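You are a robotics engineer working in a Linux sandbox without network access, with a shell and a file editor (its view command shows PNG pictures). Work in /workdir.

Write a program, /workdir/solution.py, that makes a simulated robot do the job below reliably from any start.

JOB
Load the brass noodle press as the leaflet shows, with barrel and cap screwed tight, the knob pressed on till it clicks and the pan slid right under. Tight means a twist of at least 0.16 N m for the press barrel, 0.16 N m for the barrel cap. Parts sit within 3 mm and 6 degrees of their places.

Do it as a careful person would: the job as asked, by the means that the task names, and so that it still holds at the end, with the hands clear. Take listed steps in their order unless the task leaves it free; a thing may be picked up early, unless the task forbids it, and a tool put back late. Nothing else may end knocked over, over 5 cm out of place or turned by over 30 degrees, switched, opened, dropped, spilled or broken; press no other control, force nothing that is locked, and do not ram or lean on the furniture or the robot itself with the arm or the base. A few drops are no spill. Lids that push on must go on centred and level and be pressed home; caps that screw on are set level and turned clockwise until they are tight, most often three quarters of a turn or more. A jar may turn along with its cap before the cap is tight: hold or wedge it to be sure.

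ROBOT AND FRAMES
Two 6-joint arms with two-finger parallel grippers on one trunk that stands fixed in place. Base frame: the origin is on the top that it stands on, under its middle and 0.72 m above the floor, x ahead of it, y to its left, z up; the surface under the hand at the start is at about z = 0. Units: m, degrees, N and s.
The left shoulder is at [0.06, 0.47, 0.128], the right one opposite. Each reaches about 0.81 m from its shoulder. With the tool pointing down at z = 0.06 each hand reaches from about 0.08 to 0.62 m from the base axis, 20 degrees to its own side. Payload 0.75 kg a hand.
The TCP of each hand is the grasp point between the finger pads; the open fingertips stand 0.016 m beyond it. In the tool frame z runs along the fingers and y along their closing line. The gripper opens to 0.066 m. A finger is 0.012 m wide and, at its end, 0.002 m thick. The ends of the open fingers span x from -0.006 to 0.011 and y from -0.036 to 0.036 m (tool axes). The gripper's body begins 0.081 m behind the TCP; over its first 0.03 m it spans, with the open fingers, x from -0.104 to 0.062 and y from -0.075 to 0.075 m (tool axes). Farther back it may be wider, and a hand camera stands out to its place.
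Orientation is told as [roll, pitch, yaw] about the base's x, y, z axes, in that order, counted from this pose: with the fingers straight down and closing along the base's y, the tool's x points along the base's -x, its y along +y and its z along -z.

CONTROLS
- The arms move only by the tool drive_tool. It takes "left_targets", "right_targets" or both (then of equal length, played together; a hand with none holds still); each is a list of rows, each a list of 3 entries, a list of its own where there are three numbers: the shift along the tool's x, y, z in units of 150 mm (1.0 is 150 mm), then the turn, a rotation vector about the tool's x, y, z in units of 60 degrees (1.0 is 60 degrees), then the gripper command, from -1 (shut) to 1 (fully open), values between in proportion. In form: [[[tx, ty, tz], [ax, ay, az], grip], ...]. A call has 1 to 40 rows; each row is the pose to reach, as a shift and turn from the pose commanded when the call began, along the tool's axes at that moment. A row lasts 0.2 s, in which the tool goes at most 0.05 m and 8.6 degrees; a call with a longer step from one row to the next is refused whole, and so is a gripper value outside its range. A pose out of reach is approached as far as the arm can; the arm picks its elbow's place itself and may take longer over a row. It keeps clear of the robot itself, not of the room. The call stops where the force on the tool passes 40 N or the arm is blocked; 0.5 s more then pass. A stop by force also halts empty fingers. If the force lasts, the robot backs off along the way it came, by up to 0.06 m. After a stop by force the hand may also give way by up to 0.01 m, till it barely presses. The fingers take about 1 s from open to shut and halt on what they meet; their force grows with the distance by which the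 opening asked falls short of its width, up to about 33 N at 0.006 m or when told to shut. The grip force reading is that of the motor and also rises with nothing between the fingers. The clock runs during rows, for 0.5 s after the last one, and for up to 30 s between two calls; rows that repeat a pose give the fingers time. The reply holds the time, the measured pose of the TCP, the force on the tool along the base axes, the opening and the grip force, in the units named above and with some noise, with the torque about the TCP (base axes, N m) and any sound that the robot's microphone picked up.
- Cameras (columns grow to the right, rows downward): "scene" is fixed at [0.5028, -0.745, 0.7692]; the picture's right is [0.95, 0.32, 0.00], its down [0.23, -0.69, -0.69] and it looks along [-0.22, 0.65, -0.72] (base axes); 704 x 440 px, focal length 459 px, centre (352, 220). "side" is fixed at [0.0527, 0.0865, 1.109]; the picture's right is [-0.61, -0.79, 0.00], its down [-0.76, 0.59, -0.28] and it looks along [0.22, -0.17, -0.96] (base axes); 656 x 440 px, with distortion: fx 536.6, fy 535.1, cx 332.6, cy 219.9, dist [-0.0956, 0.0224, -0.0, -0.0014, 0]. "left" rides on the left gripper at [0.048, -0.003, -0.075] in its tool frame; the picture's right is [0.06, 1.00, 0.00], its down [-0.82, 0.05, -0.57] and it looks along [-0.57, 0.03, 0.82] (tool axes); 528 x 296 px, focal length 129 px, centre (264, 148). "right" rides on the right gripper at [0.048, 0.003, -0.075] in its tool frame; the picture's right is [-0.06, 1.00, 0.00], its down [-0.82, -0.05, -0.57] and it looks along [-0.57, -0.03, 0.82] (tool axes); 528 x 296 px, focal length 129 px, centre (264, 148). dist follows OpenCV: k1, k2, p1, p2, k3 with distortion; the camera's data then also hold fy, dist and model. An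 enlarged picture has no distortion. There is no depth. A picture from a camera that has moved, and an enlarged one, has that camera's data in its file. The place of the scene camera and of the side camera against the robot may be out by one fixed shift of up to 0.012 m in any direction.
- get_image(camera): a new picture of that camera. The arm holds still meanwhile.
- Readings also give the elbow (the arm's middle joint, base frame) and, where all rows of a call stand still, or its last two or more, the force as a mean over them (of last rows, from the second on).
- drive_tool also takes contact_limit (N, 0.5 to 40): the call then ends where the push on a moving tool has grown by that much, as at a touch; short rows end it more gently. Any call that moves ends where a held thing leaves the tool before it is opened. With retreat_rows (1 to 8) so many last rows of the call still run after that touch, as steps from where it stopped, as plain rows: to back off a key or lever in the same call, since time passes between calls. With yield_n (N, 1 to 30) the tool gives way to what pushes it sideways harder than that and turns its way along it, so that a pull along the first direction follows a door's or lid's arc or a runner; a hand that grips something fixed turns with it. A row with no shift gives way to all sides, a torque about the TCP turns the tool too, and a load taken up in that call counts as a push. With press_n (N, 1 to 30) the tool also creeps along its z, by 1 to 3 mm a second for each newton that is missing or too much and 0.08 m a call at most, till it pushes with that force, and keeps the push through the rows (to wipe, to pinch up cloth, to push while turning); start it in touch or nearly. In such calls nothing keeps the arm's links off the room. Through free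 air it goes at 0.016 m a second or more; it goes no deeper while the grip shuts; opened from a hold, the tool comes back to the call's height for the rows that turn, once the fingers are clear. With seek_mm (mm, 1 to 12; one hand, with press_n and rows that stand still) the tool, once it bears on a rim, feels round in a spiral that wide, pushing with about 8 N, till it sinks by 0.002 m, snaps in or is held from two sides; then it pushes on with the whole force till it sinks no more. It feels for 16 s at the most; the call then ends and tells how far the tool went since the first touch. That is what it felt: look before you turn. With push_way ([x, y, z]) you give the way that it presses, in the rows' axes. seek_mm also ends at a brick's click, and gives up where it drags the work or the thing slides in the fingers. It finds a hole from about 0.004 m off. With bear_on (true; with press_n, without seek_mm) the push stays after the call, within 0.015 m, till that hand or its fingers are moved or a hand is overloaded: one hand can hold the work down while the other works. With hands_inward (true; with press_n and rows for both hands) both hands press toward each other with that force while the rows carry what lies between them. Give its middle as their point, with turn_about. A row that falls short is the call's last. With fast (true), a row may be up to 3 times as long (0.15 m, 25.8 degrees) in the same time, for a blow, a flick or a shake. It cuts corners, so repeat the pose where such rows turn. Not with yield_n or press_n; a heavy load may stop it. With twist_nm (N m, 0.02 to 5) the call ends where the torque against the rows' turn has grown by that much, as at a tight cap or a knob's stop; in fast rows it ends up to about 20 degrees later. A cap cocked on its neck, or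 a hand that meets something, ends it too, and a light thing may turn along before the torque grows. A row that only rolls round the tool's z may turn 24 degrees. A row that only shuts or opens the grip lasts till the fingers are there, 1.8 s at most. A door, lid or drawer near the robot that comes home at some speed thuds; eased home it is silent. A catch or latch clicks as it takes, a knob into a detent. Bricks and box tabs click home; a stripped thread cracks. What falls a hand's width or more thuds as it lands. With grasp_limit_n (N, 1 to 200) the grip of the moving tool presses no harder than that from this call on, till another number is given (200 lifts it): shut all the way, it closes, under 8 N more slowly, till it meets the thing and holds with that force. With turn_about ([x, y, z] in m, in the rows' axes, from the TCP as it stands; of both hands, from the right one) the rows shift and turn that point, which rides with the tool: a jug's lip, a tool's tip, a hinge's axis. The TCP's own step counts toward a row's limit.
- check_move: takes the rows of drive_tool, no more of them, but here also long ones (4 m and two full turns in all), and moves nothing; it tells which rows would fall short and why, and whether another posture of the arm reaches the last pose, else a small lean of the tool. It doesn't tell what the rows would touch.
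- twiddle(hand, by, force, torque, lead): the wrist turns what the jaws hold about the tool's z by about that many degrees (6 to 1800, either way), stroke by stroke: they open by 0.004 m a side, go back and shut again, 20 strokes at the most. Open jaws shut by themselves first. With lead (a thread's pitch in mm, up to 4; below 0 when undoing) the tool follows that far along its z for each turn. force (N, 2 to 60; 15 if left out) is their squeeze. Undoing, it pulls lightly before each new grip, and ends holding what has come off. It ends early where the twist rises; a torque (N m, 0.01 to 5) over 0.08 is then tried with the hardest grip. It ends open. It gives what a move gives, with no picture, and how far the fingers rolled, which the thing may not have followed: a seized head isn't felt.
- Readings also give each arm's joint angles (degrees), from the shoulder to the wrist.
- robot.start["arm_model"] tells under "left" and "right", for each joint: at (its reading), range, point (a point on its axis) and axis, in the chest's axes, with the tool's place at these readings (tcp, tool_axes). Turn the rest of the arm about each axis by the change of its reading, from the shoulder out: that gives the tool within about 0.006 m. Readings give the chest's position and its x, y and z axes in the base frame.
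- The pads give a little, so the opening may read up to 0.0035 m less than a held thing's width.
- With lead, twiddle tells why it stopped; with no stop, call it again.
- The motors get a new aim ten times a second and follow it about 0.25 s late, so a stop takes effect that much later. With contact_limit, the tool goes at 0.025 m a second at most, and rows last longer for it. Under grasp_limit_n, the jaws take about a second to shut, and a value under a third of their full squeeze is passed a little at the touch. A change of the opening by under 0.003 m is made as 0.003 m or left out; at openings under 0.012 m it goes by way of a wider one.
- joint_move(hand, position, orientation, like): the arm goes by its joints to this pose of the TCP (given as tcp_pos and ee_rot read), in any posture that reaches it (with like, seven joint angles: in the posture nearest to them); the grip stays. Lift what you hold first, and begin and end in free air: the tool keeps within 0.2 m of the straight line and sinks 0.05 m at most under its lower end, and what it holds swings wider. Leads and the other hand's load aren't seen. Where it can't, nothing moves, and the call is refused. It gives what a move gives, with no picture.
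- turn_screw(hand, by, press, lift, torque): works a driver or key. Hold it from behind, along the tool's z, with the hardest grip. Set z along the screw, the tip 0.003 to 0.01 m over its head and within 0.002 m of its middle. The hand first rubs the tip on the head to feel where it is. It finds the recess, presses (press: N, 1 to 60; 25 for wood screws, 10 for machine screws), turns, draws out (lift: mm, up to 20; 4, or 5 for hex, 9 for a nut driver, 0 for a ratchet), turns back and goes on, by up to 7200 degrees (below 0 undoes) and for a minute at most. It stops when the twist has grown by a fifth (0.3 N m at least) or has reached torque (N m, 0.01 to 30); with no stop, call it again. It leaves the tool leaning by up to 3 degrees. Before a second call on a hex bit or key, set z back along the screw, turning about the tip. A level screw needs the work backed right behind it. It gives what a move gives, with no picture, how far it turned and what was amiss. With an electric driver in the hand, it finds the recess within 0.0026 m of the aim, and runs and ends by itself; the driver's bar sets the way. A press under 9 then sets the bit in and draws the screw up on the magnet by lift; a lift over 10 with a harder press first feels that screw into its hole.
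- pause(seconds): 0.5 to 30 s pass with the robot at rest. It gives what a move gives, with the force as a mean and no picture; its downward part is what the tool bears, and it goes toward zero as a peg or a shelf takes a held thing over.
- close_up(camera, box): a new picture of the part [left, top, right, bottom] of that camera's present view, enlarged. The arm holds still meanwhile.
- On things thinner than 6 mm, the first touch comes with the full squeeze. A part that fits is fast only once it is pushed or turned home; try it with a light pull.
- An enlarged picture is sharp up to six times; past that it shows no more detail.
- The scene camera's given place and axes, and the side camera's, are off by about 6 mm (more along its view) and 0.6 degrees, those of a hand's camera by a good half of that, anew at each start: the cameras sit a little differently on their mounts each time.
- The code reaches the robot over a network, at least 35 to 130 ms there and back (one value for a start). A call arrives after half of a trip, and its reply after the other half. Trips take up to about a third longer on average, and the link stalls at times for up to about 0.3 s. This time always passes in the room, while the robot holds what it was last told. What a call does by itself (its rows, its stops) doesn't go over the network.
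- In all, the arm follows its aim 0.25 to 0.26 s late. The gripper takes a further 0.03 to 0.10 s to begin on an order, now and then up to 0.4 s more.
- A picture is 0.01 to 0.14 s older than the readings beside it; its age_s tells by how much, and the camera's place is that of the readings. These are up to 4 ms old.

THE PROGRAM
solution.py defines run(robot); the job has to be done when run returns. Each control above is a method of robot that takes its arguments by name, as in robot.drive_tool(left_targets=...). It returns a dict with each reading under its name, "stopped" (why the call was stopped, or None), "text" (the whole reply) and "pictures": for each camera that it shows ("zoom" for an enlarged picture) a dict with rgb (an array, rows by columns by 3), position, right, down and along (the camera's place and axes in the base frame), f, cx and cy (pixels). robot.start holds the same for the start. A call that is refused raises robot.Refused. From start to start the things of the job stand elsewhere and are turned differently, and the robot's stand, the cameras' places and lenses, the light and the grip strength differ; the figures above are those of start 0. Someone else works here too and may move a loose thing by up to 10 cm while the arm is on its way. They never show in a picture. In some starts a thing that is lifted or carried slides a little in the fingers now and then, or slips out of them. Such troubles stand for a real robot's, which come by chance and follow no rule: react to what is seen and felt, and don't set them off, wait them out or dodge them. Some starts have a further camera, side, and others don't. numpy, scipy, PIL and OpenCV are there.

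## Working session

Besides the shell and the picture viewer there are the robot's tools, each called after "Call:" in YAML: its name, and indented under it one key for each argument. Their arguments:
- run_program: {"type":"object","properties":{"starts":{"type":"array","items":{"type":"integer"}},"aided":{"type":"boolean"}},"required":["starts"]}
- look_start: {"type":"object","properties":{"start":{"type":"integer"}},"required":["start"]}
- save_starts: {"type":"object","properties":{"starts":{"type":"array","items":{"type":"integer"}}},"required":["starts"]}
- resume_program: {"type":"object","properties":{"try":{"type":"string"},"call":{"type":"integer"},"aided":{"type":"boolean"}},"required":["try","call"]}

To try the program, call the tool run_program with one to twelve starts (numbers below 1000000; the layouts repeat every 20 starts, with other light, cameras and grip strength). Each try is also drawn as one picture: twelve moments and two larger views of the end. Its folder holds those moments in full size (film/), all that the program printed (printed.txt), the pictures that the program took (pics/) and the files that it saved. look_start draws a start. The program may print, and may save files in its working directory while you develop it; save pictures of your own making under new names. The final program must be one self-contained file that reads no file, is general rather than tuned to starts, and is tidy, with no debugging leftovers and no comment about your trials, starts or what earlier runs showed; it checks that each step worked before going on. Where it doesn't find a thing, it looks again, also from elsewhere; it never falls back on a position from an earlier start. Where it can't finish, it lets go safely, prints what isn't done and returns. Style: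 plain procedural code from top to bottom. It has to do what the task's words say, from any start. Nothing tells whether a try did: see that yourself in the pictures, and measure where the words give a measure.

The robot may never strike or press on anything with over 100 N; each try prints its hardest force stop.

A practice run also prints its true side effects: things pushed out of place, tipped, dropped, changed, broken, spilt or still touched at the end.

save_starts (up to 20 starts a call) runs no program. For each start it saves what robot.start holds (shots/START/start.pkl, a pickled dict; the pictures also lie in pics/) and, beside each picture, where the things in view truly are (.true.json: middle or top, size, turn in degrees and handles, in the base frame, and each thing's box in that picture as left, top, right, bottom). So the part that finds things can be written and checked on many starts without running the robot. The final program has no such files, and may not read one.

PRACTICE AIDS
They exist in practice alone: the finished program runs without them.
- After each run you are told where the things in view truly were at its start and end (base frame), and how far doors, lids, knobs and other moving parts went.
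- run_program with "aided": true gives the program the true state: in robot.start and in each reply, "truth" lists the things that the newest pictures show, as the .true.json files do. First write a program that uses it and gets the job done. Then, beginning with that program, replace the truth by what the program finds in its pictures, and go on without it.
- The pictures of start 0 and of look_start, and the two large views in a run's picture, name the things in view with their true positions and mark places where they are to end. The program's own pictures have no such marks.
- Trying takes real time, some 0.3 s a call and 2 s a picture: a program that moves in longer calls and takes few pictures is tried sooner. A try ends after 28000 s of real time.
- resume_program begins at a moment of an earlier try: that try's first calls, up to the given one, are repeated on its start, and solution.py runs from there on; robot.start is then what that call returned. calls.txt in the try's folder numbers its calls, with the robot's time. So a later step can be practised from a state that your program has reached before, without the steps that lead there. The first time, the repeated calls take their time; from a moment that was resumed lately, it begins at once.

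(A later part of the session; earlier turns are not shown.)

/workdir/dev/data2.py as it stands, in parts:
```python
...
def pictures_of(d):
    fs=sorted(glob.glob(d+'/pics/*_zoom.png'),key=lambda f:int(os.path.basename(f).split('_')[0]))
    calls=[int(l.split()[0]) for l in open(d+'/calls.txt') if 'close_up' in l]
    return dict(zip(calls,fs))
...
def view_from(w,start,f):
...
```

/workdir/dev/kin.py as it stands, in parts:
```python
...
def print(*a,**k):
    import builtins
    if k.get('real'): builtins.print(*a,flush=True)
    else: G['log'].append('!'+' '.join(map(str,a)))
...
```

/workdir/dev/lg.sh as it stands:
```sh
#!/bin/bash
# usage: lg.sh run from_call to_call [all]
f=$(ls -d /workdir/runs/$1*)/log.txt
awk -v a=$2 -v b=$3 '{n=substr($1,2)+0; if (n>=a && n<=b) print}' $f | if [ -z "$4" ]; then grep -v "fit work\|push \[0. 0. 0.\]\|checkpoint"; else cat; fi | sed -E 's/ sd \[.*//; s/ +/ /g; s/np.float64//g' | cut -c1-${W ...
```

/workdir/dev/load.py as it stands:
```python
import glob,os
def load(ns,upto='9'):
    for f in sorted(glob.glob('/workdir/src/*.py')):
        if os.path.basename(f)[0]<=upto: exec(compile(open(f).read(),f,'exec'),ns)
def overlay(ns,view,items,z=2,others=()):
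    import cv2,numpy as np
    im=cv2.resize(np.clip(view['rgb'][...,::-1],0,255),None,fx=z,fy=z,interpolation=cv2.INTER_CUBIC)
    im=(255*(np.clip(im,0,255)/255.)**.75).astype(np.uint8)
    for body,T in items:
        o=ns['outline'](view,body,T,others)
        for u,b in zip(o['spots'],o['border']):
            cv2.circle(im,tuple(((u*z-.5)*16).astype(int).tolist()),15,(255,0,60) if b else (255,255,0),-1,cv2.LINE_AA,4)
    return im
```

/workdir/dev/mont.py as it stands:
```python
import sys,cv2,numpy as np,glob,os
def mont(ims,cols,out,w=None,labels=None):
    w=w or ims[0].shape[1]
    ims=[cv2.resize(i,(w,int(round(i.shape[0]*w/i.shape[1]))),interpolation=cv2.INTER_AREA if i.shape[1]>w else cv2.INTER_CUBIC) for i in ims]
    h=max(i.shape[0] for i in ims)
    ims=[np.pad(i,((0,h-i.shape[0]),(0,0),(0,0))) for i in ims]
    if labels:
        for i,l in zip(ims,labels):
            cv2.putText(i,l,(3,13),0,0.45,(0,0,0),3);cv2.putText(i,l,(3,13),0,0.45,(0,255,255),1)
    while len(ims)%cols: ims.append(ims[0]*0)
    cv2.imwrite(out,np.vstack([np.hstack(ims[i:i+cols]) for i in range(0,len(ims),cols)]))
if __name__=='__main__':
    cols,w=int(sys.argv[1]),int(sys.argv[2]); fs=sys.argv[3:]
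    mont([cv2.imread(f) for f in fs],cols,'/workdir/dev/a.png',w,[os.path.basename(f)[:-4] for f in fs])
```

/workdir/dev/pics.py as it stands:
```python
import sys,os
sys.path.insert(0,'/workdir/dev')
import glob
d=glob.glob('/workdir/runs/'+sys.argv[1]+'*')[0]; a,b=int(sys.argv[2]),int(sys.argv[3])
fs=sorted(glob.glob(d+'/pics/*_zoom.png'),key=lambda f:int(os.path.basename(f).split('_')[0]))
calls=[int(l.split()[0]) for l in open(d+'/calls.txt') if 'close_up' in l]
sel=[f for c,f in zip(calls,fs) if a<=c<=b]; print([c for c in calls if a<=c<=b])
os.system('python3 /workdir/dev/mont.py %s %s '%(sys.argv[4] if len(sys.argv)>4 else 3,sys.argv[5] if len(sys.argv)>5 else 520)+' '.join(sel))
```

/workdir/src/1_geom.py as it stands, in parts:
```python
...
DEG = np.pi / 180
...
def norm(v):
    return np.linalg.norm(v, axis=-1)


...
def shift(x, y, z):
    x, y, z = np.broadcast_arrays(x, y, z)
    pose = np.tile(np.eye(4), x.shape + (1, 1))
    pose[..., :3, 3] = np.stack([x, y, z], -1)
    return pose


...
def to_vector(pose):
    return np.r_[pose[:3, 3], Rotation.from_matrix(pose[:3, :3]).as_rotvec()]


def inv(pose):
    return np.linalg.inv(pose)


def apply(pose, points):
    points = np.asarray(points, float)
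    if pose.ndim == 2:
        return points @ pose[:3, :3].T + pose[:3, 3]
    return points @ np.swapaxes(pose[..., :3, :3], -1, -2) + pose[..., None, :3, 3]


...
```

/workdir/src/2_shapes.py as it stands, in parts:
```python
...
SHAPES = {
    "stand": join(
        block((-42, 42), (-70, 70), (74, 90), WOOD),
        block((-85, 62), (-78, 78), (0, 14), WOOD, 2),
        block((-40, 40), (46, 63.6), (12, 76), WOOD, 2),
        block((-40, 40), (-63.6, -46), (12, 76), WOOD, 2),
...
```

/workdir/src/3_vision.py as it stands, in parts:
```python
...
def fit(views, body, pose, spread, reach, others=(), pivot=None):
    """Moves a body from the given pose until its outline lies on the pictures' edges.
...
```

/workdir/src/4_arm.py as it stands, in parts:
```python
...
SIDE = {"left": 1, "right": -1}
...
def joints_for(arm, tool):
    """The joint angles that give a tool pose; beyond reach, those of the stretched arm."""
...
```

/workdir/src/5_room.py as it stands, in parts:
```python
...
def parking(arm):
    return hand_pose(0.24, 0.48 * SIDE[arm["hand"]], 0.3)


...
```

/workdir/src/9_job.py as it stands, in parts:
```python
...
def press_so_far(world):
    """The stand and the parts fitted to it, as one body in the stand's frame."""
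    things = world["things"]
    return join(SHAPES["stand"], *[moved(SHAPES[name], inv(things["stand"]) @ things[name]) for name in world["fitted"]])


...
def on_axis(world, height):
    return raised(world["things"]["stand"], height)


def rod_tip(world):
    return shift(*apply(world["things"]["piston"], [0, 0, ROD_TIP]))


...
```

View /workdir/dev/a.png

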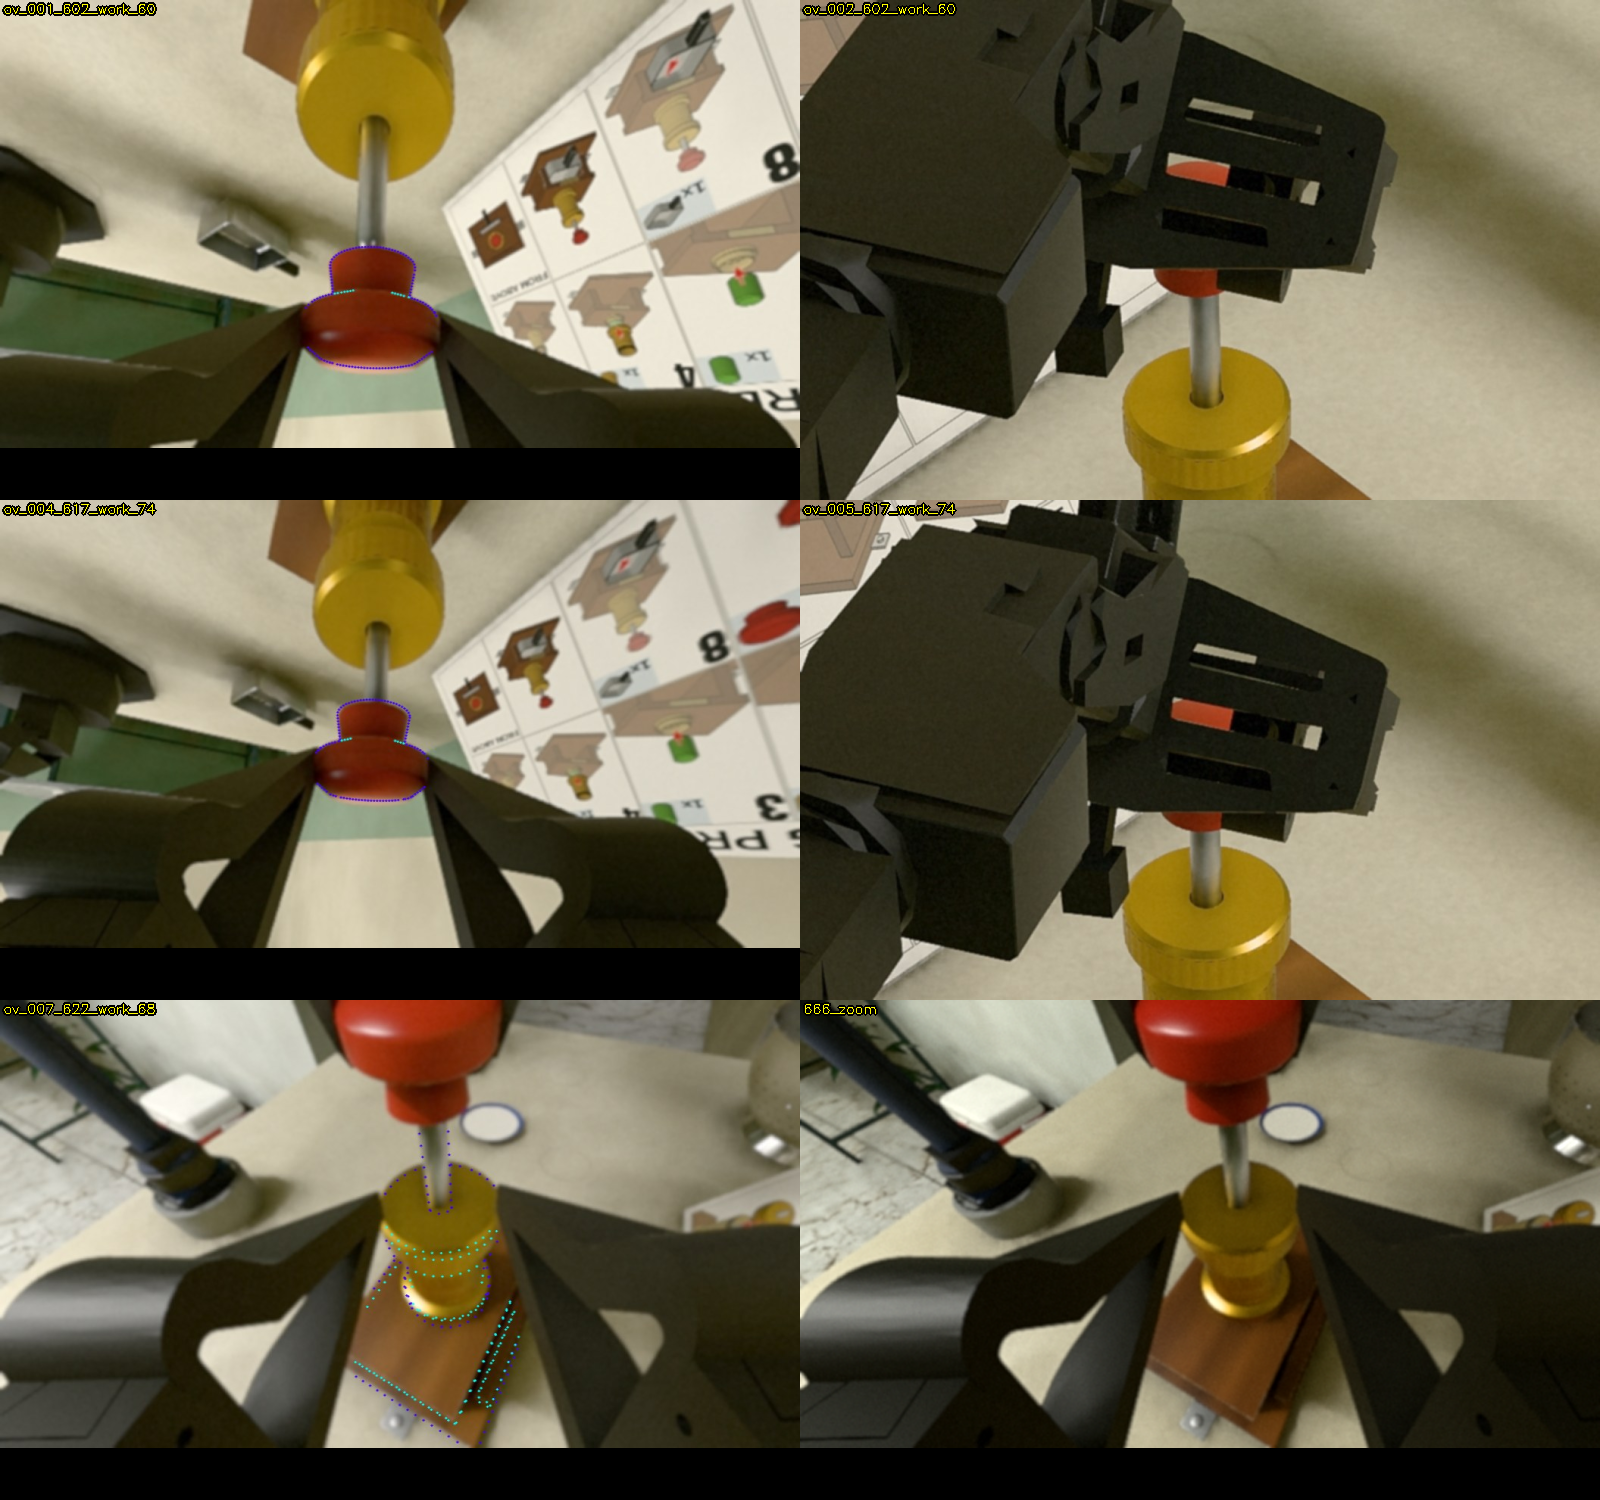

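```bash
cd /workdir/dev && cat > t14.py <<'EOF'
from data2 import *
import data
for run,calls in (('050_start72',(619,622,721,724)),('050_start63',(709,711,712,714,806,808,809,811))):
    d='/workdir/runs/'+run
    w,n,start=pickle.load(open(d+'/ck_cap.pkl','rb')); P=pictures_of(d); w['things'].pop('knob')
    for a in w['arms'].values(): a['read']=joints_for(a,parking(a))-a['offsets']
    print([k for k in P if n<k])
    stand=w['things']['stand']; print('rod tip',(inv(stand)@rod_tip(w))[:3,3]*1000)
    for c in [k for k in P if n<k]:
        v=view_from(w,start,P[c]); 
        if v['tag'] not in SIDE: continue
        v['covers']=v['covers'][-1:]
        if not 0.05<norm(v['pose'][:3,3]-apply(stand,[0,0,.2]))<0.22: continue
        f=fit([v],press_so_far(w),stand,[0.002]*3+[0.006]*3,0.003,[],stand@shift(0,0,.2))
        v['pose']=stand@inv(f['pose'])@v['pose']; v['covers']=[]
        g=max((fit([v],SHAPES['knob'],on_axis(w,h),[.004]*3+[.1]*3,0.004,[]) for h in (.215,.222,.23,.238,.246)),key=lambda f:f['score'])
        Q=inv(stand)@g['pose']
        print(run,c,v['tag'],'press %.2f knob %.2f n%d'%(f['score'],g['score'],g['count']),Q[:3,3]*1000,to_vector(Q)[3:5]/DEG,'cam',apply(inv(stand),v['pose'][:3,3])*1000)
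EOF
python3 t14.py
```

```text
[567, 569, 574, 581, 589, 591, 592, 593, 600, 601, 602, 615, 616, 617, 619, 622, 641, 652, 653, 654, 655, 656, 657, 659, 660, 662, 663, 666, 667, 669, 670, 673, 675, 681, 689, 696, 698, 699, 700, 706, 707, 708, 717, 718, 719, 721, 723, 743, 745, 750, 756, 764, 766, 767, 768, 773, 774, 775, 777, 778, 779, 791, 792, 793, 806, 813, 819, 824, 825, 826, 833, 834, 835, 837, 838, 839, 850, 851, 852]
rod tip [ -0.26   0.26 226.87]
050_start72 567 right press 0.00 knob 0.00 n0 [  0.   0. 215.] [0. 0.] cam [-191.2   -53.43  150.19]
050_start72 591 left press 0.84 knob 0.75 n152 [  2.88   0.23 242.26] [2.96 1.58] cam [-46.86  83.87 297.25]
050_start72 600 left press 0.81 knob 0.76 n146 [  1.2    0.23 232.14] [2.29 0.7 ] cam [-49.45  84.26 285.11]
050_start72 615 left press 0.80 knob 0.83 n121 [ -0.92   0.54 219.6 ] [1.5  0.79] cam [-51.39  84.8  271.58]
050_start72 619 right press 0.61 knob 0.84 n112 [ -3.55   3.17 221.78] [2.81 2.51] cam [  66.08 -108.38  293.92]
050_start72 622 right press 0.54 knob 0.83 n112 [ -3.46   3.12 222.31] [3.11 2.71] cam [ 48.49 -75.5  274.99]
050_start72 641 left press 0.00 knob 0.00 n0 [  0.   0. 215.] [0. 0.] cam [-144.1     8.09   93.55]
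050_start72 675 right press 0.00 knob 0.00 n0 [  0.   0. 215.] [0. 0.] cam [-194.29  -70.44  176.49]
050_start72 681 right press 0.00 knob 0.00 n0 [  0.   0. 215.] [0. 0.] cam [-195.79  -70.85  160.45]
050_start72 696 right press 0.00 knob 0.00 n0 [  0.   0. 215.] [0. 0.] cam [-196.76  -71.37  159.3 ]
050_start72 698 right press 0.77 knob 0.86 n151 [  1.13   0.28 243.71] [-0.24 -0.3 ] cam [-44.2  -69.02 315.4 ]
050_start72 706 right press 0.76 knob 0.90 n144 [  1.5    1.91 230.43] [ 1.07 -0.48] cam [-43.87 -68.94 300.42]
050_start72 717 right press 0.71 knob 0.85 n134 [  1.57   2.45 217.29] [ 1.08 -0.67] cam [-44.08 -68.8  286.91]
050_start72 721 left press 0.45 knob 0.92 n119 [ -1.28  -2.06 217.55] [-1.85  1.23] cam [ 66.29 111.88 293.13]
050_start72 723 left press 0.47 knob 0.92 n122 [ -0.9   -1.75 217.95] [-1.79  1.27] cam [ 50.87  76.03 278.  ]
050_start72 766 right press 0.00 knob 0.00 n0 [  0.   0. 215.] [0. 0.] cam [-128.7    -6.61  166.88]
050_start72 773 right press 0.00 knob 0.00 n0 [  0.   0. 215.] [0. 0.] cam [-126.66   -1.87  149.54]
050_start72 777 right press 0.00 knob 0.00 n0 [  0.   0. 215.] [0. 0.] cam [-131.37   -2.46  138.89]
050_start72 791 right press 0.67 knob 0.00 n0 [  0.   0. 215.] [0. 0.] cam [-83.33  -0.64 134.5 ]
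050_start72 806 right press 0.87 knob 0.00 n0 [  0.   0. 215.] [0. 0.] cam [-96.92  -3.34 185.39]
050_start72 813 right press 0.88 knob 0.00 n0 [  0.   0. 215.] [0. 0.] cam [-96.33  -5.14 168.1 ]
050_start72 819 right press 0.87 knob 0.00 n0 [  0.   0. 215.] [0. 0.] cam [-96.57  -6.33 147.67]
050_start72 824 right press 0.82 knob 0.00 n0 [  0.   0. 215.] [0. 0.] cam [-96.11  -4.62 140.18]
050_start72 833 right press 0.90 knob 0.00 n0 [  0.   0. 215.] [0. 0.] cam [-73.81  -2.42 139.44]
050_start72 837 right press 0.92 knob 0.00 n0 [  0.   0. 215.] [0. 0.] cam [-70.16  -3.12 146.28]
050_start72 850 right press 0.76 knob 0.00 n0 [  0.   0. 215.] [0. 0.] cam [-69.73  -3.12 174.52]
[661, 663, 668, 674, 682, 684, 685, 686, 691, 692, 693, 705, 706, 707, 709, 714, 731, 740, 741, 742, 743, 744, 745, 747, 748, 750, 751, 754, 755, 757, 758, 761, 763, 769, 776, 783, 785, 786, 787, 791, 792, 793, 802, 803, 804, 806, 810, 826, 828, 833, 839, 846, 848, 849, 850, 854, 855, 856, 858, 859, 860, 875, 876, 877, 885, 886, 887, 897, 898, 899, 901, 902, 903, 919, 920, 921]
rod tip [ -1.5    1.59 227.46]
050_start63 684 left press 0.81 knob 0.83 n143 [  1.17   0.33 243.35] [0.41 0.7 ] cam [-40.46  46.91 330.65]
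050_start63 691 left press 0.78 knob 0.87 n134 [ -1.95   2.14 233.34] [-0.01  0.39] cam [-44.49  49.74 319.65]
050_start63 705 left press 0.73 knob 0.84 n127 [ -1.98   0.98 220.38] [-0.51 -0.44] cam [-45.41  49.97 305.3 ]
050_start63 709 right press 0.62 knob 0.94 n113 [ -3.77   3.27 220.62] [1.64 1.18] cam [  61.61 -107.03  294.05]
050_start63 714 right press 0.61 knob 0.90 n112 [ -3.7    3.59 220.94] [1.95 1.12] cam [ 47.88 -73.75 274.88]
050_start63 731 right press 0.00 knob 0.00 n0 [  0.   0. 215.] [0. 0.] cam [-139.86 -120.44  138.23]
050_start63 750 left press 0.66 knob 0.43 n13 [ -2.81  -1.91 240.88] [-0.47  0.5 ] cam [ 77.39 105.02 364.94]
050_start63 751 left press 0.66 knob 0.14 n9 [  0.12  -1.45 238.88] [-0.46 -0.05] cam [ 77.8  104.32 364.29]
050_start63 763 right press 0.00 knob 0.00 n0 [  0.   0. 215.] [0. 0.] cam [-133.44 -155.63  178.28]
050_start63 769 right press 0.00 knob 0.00 n0 [  0.   0. 215.] [0. 0.] cam [-131.83 -155.16  158.88]
050_start63 776 right press 0.00 knob 0.00 n0 [  0.   0. 215.] [0. 0.] cam [-132.07 -154.51  126.32]
050_start63 783 right press 0.00 knob 0.00 n0 [  0.   0. 215.] [0. 0.] cam [-131.28 -155.48  156.06]
050_start63 785 left press 0.18 knob 0.92 n153 [  1.44   6.57 244.44] [1.64 2.81] cam [-65.51 -61.39 271.25]
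050_start63 791 left press 0.21 knob 0.92 n119 [ -3.18   9.52 229.52] [0.91 2.46] cam [-70.13 -57.84 257.99]
050_start63 802 left press 0.18 knob 0.92 n99 [ -3.03   7.77 214.27] [0.02 2.57] cam [-70.5  -58.88 244.  ]
050_start63 806 left press 0.46 knob 0.88 n128 [ -3.11  -1.19 215.85] [-2.97  0.7 ] cam [ 84.79  87.01 288.85]
050_start63 810 left press 0.52 knob 0.91 n118 [ -3.07  -0.82 215.15] [-2.82  0.92] cam [ 60.4   60.51 273.57]
050_start63 848 left press 0.00 knob 0.00 n0 [  0.   0. 215.] [0. 0.] cam [-155.88    2.    164.89]
050_start63 854 left press 0.00 knob 0.00 n0 [  0.   0. 215.] [0. 0.] cam [-152.98    0.28  144.88]
050_start63 858 left press 0.00 knob 0.00 n0 [  0.   0. 215.] [0. 0.] cam [-157.59   -1.22  132.34]
050_start63 875 left press 0.27 knob 0.00 n0 [  0.   0. 215.] [0. 0.] cam [-109.96    3.3   135.6 ]
050_start63 885 left press 0.36 knob 0.00 n0 [  0.   0. 215.] [0. 0.] cam [-81.49   1.09 126.08]
050_start63 897 left press 0.20 knob 0.00 n0 [  0.   0. 215.] [0. 0.] cam [-58.18  -0.02 126.25]
050_start63 901 left press 0.20 knob 0.00 n0 [  0.   0. 215.] [0. 0.] cam [-50.55  -3.2  130.49]
050_start63 919 left press 0.14 knob 0.00 n0 [  0.   0. 215.] [0. 0.] cam [-48.91  -4.42 157.3 ]
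```

```bash
cd /workdir; for f in runs/0[345]*/log.txt; do if grep -q "push \[  0   0 -" $f; then echo "$f $(grep -h 'GRASP knob' $f | sed -E 's/.*GRASP knob (\w+) opening ([0-9.]+).*tilt/\1 \2 tilt/' | tr '\n' ';')"; grep -h "push \[  0   0 -" $f | sed -E 's/.*push \[ +0 +0 -([0-9]+)\] read \[.*, (.*)\] (\w+) z (.*)/\1:\2\/\4\/\3/; s/\/None//' | tr '\n' ' '; echo; fi; done
```

```text
runs/034_start42/log.txt right 40.0 tilt 22;
[650 626s]   push [  0   0 -14] read [-0.6, 0.6, 8.0] None [654 628s]   push [  0   0 -18] read [3.4, 7.4, 15.3] None [658 630s]   push [  0   0 -22] read [2.8, 4.3, 17.2] None [662 631s]   push [  0   0 -26] read [7.4, 12.5, 23.2] snap 
runs/035_start41/log.txt right 40.5 tilt 6;
[702 644s]   push [  0   0 -14] read [2.5, 7.3, 14.7] None [706 646s]   push [  0   0 -18] read [2.3, 7.0, 15.4] None [710 648s]   push [  0   0 -22] read [1.8, 7.0, 16.3] None [714 649s]   push [  0   0 -26] read [1.7, 7.3, 24.1] snap 
runs/035_start44/log.txt right 40.1 tilt 22;
[647 602s]   push [  0   0 -14] read [6.0, 7.2, 14.9] None [651 604s]   push [  0   0 -18] read [5.7, 8.3, 18.8] None [655 606s]   push [  0   0 -22] read [4.8, 5.9, 18.0] snap 
runs/037_start41/log.txt right 40.3 tilt 7;
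14:6.0/247.5 18:13.4/246.7 22:19.9/246.3 26:20.1/245.1/snap 
runs/037_start43/log.txt left 40.4 tilt 14;
14:10.5/244.2 18:15.2/244.1 22:16.0/243.9 26:22.3/243.8 30:28.5/242.5/snap 
runs/037_start49/log.txt right 40.0 tilt 23;
14:12.0/245.5 18:18.8/245.4 22:20.4/245.3 26:26.7/245.1 30:32.2/243.9/snap 
runs/037_start50/log.txt right 40.3 tilt 1;right 40.3 tilt 23;
14:7.4/244.8 18:13.5/244.5 22:16.1/244.4 26:19.4/244.4 30:25.9/243.3/snap 
runs/046_start64/log.txt right 39.9 tilt 22;
14:9.2/245.1 18:14.4/244.7 22:17.1/244.5 26:26.7/244.4 30:25.2/243.0/snap 
runs/046_start65/log.txt right 40.1 tilt 22;
14:10.1/245.2 18:13.2/245.0 22:23.5/244.8 26:26.0/244.5 30:21.7/243.7 34:24.7/242.9/snap 
runs/046_start67/log.txt right 40.5 tilt 14;
14:8.8/245.4 18:11.5/245.3 22:15.0/245.2 26:27.6/245.1 30:30.3/244.9 34:26.9/244.0/snap 
runs/046_start68/log.txt right 40.3 tilt 15;
14:14.2/243.9 18:16.7/243.8 22:16.6/243.5 26:20.0/243.1 30:25.6/242.9 34:31.4/241.7/snap 
runs/048_start66/log.txt right 40.3 tilt 31;right 40.3 tilt 48;left 40.3 tilt 37;
14:22.8/236.3/snap 
runs/049_start71/log.txt right 40.4 tilt 15;right 41.3 tilt 58;
14:13.0/244.5 18:13.0/244.2 22:17.6/244.0 26:20.9/242.2/snap 
runs/050_start60/log.txt right 40.5 tilt 1;right 40.3 tilt 39;
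14:17.8/244.0 18:14.1/242.7/snap 
runs/050_start61/log.txt right 40.4 tilt 7;
14:7.4/246.0 18:11.0/245.7 22:15.6/245.4 26:16.0/245.1 30:23.8/245.1 34:29.8/244.1/snap 
runs/050_start63/log.txt left 40.5 tilt 15;right 40.3 tilt 31;
14:9.7/248.6 18:15.3/248.0 22:19.0/247.3 26:18.6/236.9 14:16.1/242.8 18:20.9/241.6/snap 
runs/050_start72/log.txt left 40.4 tilt 45;right 40.5 tilt 30;
14:14.4/250.0 18:18.5/246.6 22:6.1/211.2 14:11.2/244.5 18:13.5/244.4 22:19.1/243.3/snap 
runs/050_start73/log.txt right 40.6 tilt 24;
14:13.0/246.3 18:13.8/246.0 22:15.9/245.9 26:26.6/245.4 30:26.4/244.5/snap 
runs/050_start74/log.txt right 40.3 tilt 23;
14:12.3/244.3 18:17.5/244.1 22:16.7/244.0 26:20.2/243.9 30:28.1/242.8/snap 
```

```bash
cd /workdir; W=200 dev/lg.sh 050_start63 74 125 all| cut -c1-170; echo; W=200 dev/lg.sh 050_start73 70 252 all | cut -c1-170 | awk '!/fit work/ || NR<45' | head -90
```

```text
[74 114s] GRASP die cup left opening 36.6 est [111.65 -19.3 8.85] truth ([0.441, 0.08, 0.009], 0, -133.0) tilt 1
[76 116s] fit work 0.75 n87 moved [ 1.63 -1.21 1.87] [0.24 0.12 0.01]
[76 116s] ENDS die cup lean 1 ['0.53', '0.07'] 
[78 119s] fit work 0.90 n165 moved [0.09 0.02 0.3 ] [-0.12 0.25 -0.09]
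[79 119s] fit work 0.91 n52 moved [ 0.51 -0.33 -0.38] [0.08 0.2 0.09]
[80 119s] fit work 0.81 n90 moved [-0.14 -0.13 -0.13] [ 0.09 -0.14 -0.02]
[80 119s] fit work 0.41 n71 moved [-0.27 1.79 1.41] [1.72 1.12 0.02]
[80 119s] fit work 0.45 n73 moved [-0.64 2.52 2.8 ] [4.68 2.81 0.12]
[84 123s] creep [-0.86 1.04 6.22] -> [ 0.09 0.15 -0.1 ] rot [-0.57 -0.32 0. ] in 3 elbow 84
[85 123s] fit work 0.87 n164 moved [ 0.09 -0.4 0.48] [-0.06 0.24 -0.11]
[86 123s] fit work 0.92 n61 moved [ 0.39 -0.26 -0.26] [0.07 0.17 0.09]
[87 123s] fit work 0.82 n91 moved [-0.12 -0.12 -0.13] [ 0.09 -0.13 -0.01]
[87 123s] fit work 0.46 n71 moved [0.19 0.13 0.55] [-0.36 -0.28 -0.03]
[87 123s] fit work 0.46 n69 moved [0.07 0.32 0.7 ] [-0.84 -0.67 -0.07]
[95 131s] creep [ 0.3 0.58 15.27] -> [0.2 0.16 4.43] rot [-1.36 -0.13 0.33] in 8 elbow 85
[96 131s] fit work 0.90 n130 moved [ 0.1 -0.27 0.69] [-0.1 0.19 -0.12]
[97 131s] fit work 0.92 n65 moved [ 0.36 -0.25 -0.26] [0.07 0.16 0.09]
[98 131s] fit work 0.82 n93 moved [-0.16 -0.11 -0.16] [ 0.09 -0.16 -0.01]
[98 131s] fit work 0.51 n40 moved [-0.17 0.76 0.51] [-0.35 -0.15 -0.01]
[98 131s] fit work 0.49 n41 moved [-0.22 0.87 0.62] [-0.34 -0.19 -0.01]
[100 134s] fit work 0.91 n172 moved [ 0.29 -0.15 0.54] [-0.07 0.18 -0.07]
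[101 134s] fit work 0.91 n53 moved [ 0.52 -0.34 -0.41] [0.08 0.2 0.09]
[102 134s] fit work 0.82 n92 moved [-0.05 -0.13 -0.1 ] [ 0.1 -0.09 -0. ]
[102 134s] fit work 0.32 n75 moved [ 0.55 -0.55 -0.41] [0.67 0.46 0.06]
[102 134s] fit work 0.53 n75 moved [ 4.87 -8.2 -7.77] [ 6.86 4.24 -0.02]
[105 139s] creep [1.81 0.36 5.65] -> [-0.24 0.57 -0.1 ] rot [-0.17 0.24 0.29] in 2 elbow 93
[106 139s] fit work 0.71 n174 moved [0.04 0.04 0.01] [-0.22 0.22 -0.14]
[107 139s] fit work 0.88 n76 moved [ 0.33 -0.26 -0.28] [0.04 0.13 0.06]
[108 139s] fit work 0.80 n73 moved [-0.21 -0.15 -0.19] [ 0.09 -0.2 -0.04]
[108 139s] fit work 0.79 n74 moved [-0.35 0.17 0.15] [ 1.12 0.68 -0.04]
[117 147s] creep [-0.56 0.93 15.36] -> [ 1.11 -2.48 5.19] rot [-0.05 0.3 0.18] in 9 elbow 94
[118 147s] fit work 0.70 n168 moved [ 0.22 -0.21 0.17] [-0.14 0.19 -0.12]
[119 147s] fit work 0.87 n76 moved [ 0.36 -0.31 -0.4 ] [0.03 0.12 0.05]
[120 147s] fit work 0.81 n73 moved [-0.19 -0.11 -0.18] [ 0.09 -0.19 -0.03]
[120 147s] fit work 0.41 n81 moved [ 0.58 -0.36 -0.1 ] [2.59 1.49 0.01]
[120 147s] fit work 0.74 n84 moved [ 2.98 -4.67 0.4 ] [10.56 6.1 -0.3 ]
[123 152s] fit work 0.77 n235 moved [ 0.17 -0.2 0.27] [-0.19 0.25 -0.09]
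[124 152s] fit work 0.92 n77 moved [ 0.34 -0.3 -0.28] [0.04 0.14 0.06]
[125 152s] fit work 0.80 n74 moved [-0.28 -0.08 -0.14] [ 0.1 -0.16 -0.03]
[125 152s] fit die cup 0.67 n38 moved [-2.22 4.54 3.27] [ 3. 0.82 -0.05]
[125 152s] fit die cup 0.86 n45 moved [-3.92 6.99 0.38] [ 8.58 3.19 -0.15]
[125 152s] ENDS die cup lean 21 ['0.04', '0.05'] 
[125 152s] INSPECT die cup True [-1.91 3.27 92.36] 21.3 truth ([0.329, 0.102, 0.101], 23, -164.0)
[125 152s] PRINT Setback: the die cup does not seem to sit in its place.

[70 108s] GRASP die cup right opening 36.8 est [-153.37 71.89 8.39] truth ([0.225, 0.021, 0.009], 0, -134.0) tilt 7
[72 110s] fit work 0.76 n93 moved [0.67 0.74 2.23] [ 0.17 -0.14 0.02]
[72 110s] ENDS die cup lean 2 ['0.39', '0.07'] 
[74 113s] fit work 0.87 n186 moved [0.54 0.47 0.07] [-0.17 0.29 -0.02]
[75 113s] fit work 0.77 n238 moved [-0.2 -0.88 0.71] [-0.02 0.09 0.11]
[76 113s] fit work 0.72 n145 moved [-0.18 -0.08 0.28] [ 0.04 -0.01 -0.01]
[76 113s] fit work 0.68 n132 moved [-0.89 -0.6 1.18] [ 0.25 -0.45 0.02]
[80 117s] creep [-1.25 1.32 9.38] -> [-0.79 -0.12 -0.45] rot [-0.29 -0.35 0.15] in 3 elbow 64
[81 117s] fit work 0.88 n177 moved [ 0.67 0.34 -0.07] [-0.19 0.26 -0.01]
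[82 117s] fit work 0.73 n219 moved [-0.25 -0.98 0.77] [-0.01 0.07 0.11]
[83 117s] fit work 0.87 n93 moved [-0.16 -0.07 0.22] [ 0.03 0.01 -0.03]
[83 117s] fit work 0.70 n146 moved [ 0.34 0.03 -0.49] [-0.28 -0.08 0.04]
[90 124s] creep [-0.62 -0.04 14.2 ] -> [0.34 0.65 4.29] rot [-0.57 -0.76 0.05] in 7 elbow 66
[91 124s] fit work 0.86 n143 moved [0.42 0.28 0.23] [-0.19 0.27 -0.03]
[92 124s] fit work 0.77 n177 moved [-0.29 -1.14 0.88] [-0.02 0.08 0.1 ]
[93 124s] fit work 0.86 n92 moved [-0.12 -0.07 0.13] [ 0.02 0.03 -0.03]
[93 124s] fit work 0.77 n77 moved [-0.44 -0.32 0.41] [ 0.16 -0.21 0.03]
[95 126s] fit work 0.91 n185 moved [0.44 0.49 0.46] [-0.21 0.32 -0.06]
[96 126s] fit work 0.76 n234 moved [-0.21 -0.9 0.71] [-0.02 0.09 0.11]
[97 126s] fit work 0.75 n114 moved [-0.19 -0.09 0.17] [ 0.04 -0.06 -0.01]
[97 126s] fit work 0.71 n124 moved [-0.18 -0.13 0.66] [-0.18 0.18 -0.06]
[102 132s] creep [-1.1 -0.37 2.36] -> [0.45 0.14 0.16] rot [ 0.24 -0.1 -0.02] in 4 elbow 64
[103 132s] fit work 0.90 n181 moved [ 0.44 0.26 -0.74] [-0.23 0.31 -0.05]
[104 132s] fit work 0.74 n219 moved [-0.23 -0.98 0.77] [-0.01 0.08 0.11]
[105 132s] fit work 0.83 n99 moved [-0.15 -0.07 0.19] [ 0.03 0.02 -0.02]
[105 132s] fit work 0.64 n142 moved [ 0.53 1.09 -2.81] [ 0.11 -0.04 -0.04]
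[121 146s] creep [ 0.94 1.46 13.55] -> [0.78 0.57 3.27] rot [ 0.83 -0.35 -0.01] in 16 elbow 67
[122 146s] fit work 0.88 n143 moved [0.29 0.3 0.17] [-0.21 0.25 -0.01]
[123 146s] fit work 0.74 n167 moved [-0.3 -1.07 0.85] [-0.02 0.07 0.1 ]
[124 146s] fit work 0.87 n96 moved [-0.11 -0.08 0.1 ] [ 0.02 0.02 -0.04]
[124 146s] fit work 0.82 n81 moved [-0.45 -0.65 2.07] [ 0.2 -0.14 -0.12]
[126 148s] fit work 0.90 n182 moved [0.34 0.51 0.43] [-0.23 0.26 -0.05]
[127 148s] fit work 0.74 n232 moved [-0.2 -0.9 0.71] [-0.02 0.1 0.11]
[128 148s] fit work 0.75 n116 moved [-0.22 -0.09 0.24] [ 0.04 -0.06 -0.02]
[128 148s] fit work 0.67 n124 moved [-0.22 0.31 0.61] [-0.17 0.21 -0.08]
[132 152s] creep [-0.48 0.08 6.06] -> [-0.41 0.25 -0.54] rot [ 0.11 -0.05 -0.03] in 3 elbow 64
[133 152s] fit work 0.89 n177 moved [0.38 0.18 0.01] [-0.19 0.28 -0.02]
[134 152s] fit work 0.74 n218 moved [-0.24 -0.98 0.77] [-0.01 0.08 0.11]
[135 152s] fit work 0.86 n96 moved [-0.17 -0.08 0.24] [ 0.04 -0. -0.02]
[135 152s] fit work 0.70 n146 moved [ 0.38 -0.52 -1.11] [-0.24 -0.09 0.08]
[142 159s] creep [-0.08 -0.02 13.78] -> [0.31 0.46 4.08] rot [ 0.04 -0.56 0.15] in 7 elbow 66
[143 159s] fit work 0.87 n143 moved [0.12 0.47 0.16] [-0.19 0.26 -0.01]
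[144 159s] fit work 0.76 n173 moved [-0.33 -1.19 0.92] [-0.02 0.07 0.1 ]
[145 159s] fit work 0.87 n94 moved [-0.15 -0.08 0.21] [ 0.04 0.03 -0.03]
[153 165s] creep [-0.11 0.04 8.07] -> [-0.04 -0.59 0.07] rot [ 0.09 -0.13 -0.03] in 3 elbow 64
[165 173s] creep [-0.31 -0.29 15.04] -> [0.34 0.39 4.65] rot [ 0.52 -0.46 -0.13] in 9 elbow 67
[169 176s] PRINT Setback: the die cup does not go into its place.
[170 177s] push [0. 0. 0.] read [-1.6, -1.4, -1.6] None z 137.7
[174 182s] ENDS die cup lean 0 ['0.41', '0.07'] 
[181 189s] creep [ 1.08 -1.15 17.41] -> [0.84 1.42 4.99] rot [0.81 0.4 0.03] in 6 elbow 93
[204 218s] SURVEY {'die cup': ([160.0, 1.0, 8.0], 0)} stand [387.73 -52.25]
[204 218s] PLAN die cup right 20 7.499999999999999 None 1.2s
[206 231s] fit die cup 0.66 n98 moved [ 0.73 1.03 -0.68] [-0.23 0.05 0.97]
[206 231s] fit die cup 0.68 n99 moved [ 0.39 -0.19 -0.65] [-0.23 0.01 -0.49]
[206 231s] ENDS die cup lean 0 ['0.25', '0.05'] 
[208 232s] fit die cup 0.79 n99 moved [-0.06 -0.63 -0.05] [-0.16 -0.03 -1.74]
[212 235s] creep [ 0.44 -1.69 14.35] -> [ 0.1 1.07 -0. ] rot [0.32 0.16 1.73] in 4 elbow 89
[213 235s] fit die cup 0.78 n100 moved [-0.03 -0.07 0.86] [-0.65 0.2 -0.88]
[217 239s] creep [ 0.07 0.96 12.25] -> [-0.11 0.17 -0.09] rot [1.01 0.05 2.7 ] in 4 elbow 90
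[218 239s] fit die cup 0.76 n101 moved [0.02 0.32 0.32] [-0.17 0.1 -0.94]
[222 242s] creep [-0.17 -0.2 7.59] -> [-0.15 -0.43 -0.44] rot [ 1.05 -0.12 3.62] in 4 elbow 90
[223 244s] GRASP die cup right opening 36.8 est [-227.65 53.2 8.44] truth ([0.151, 0.002, 0.009], 0, -139.0) tilt 7
[225 246s] ENDS die cup lean 1 ['0.35', '0.08'] 
[233 253s] creep [-0.8 0.5 7.55] -> [-0.22 0.41 -0.66] rot [-0.07 -0.35 0.13] in 3 elbow 64
[244 261s] creep [ 0.04 0.72 13.63] -> [ 0.75 -0. 2.12] rot [-0.35 -0.54 -0.04] in 8 elbow 66
[252 265s] fit die cup 0.86 n88 moved [ 0.58 -0.31 0.05] [-0.18 -0.07 0.12]
[252 265s] fit die cup 0.87 n88 moved [-0.42 -0.86 -0.42] [0.28 0.02 0.19]
[252 265s] ENDS die cup lean 0 ['0.25', '0.07'] 
[252 265s] INSPECT die cup True [ 0.58 -0.31 90.05] 0.2 truth ([0.381, -0.05, 0.099], 0, -165.0)
[252 265s] DONE die cup truth ([0.381, -0.05, 0.099], 0, -165.0)
[252 265s] checkpoint die cup
[252 265s] ===== dough cpu 64
[252 265s] PLAN dough right 21 14.999999999999998 None 1.2s
```

```bash
cd /workdir; ls runs/050_start73/ov* | head -20; python3 dev/pics.py 050_start63 76 124 3 520
```

```text
runs/050_start73/ov_001_149_work_69.jpg
runs/050_start73/ov_002_149_work_69.jpg
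runs/050_start73/ov_003_149_work_69.jpg
runs/050_start73/ov_004_156_work_72.jpg
runs/050_start73/ov_005_156_work_72.jpg
runs/050_start73/ov_006_156_work_72.jpg
runs/050_start73/ov_007_167_work_75.jpg
runs/050_start73/ov_008_168_work_82.jpg
runs/050_start73/ov_009_168_work_82.jpg
runs/050_start73/ov_010_168_work_82.jpg
runs/050_start73/ov_011_314_barrel_88.jpg
runs/050_start73/ov_012_322_barrel_83.jpg
runs/050_start73/ov_013_329_work_77.jpg
runs/050_start73/ov_014_331_work_82.jpg
runs/050_start73/ov_015_340_barrel_82.jpg
runs/050_start73/ov_016_340_barrel_82.jpg
runs/050_start73/ov_017_342_barrel_41.jpg
runs/050_start73/ov_018_348_barrel_42.jpg
runs/050_start73/ov_019_356_barrel_41.jpg
runs/050_start73/ov_020_363_work_72.jpg
[76, 78, 79, 80, 85, 86, 87, 96, 97, 98, 100, 101, 102, 106, 107, 108, 118, 119, 120, 123, 124]
```

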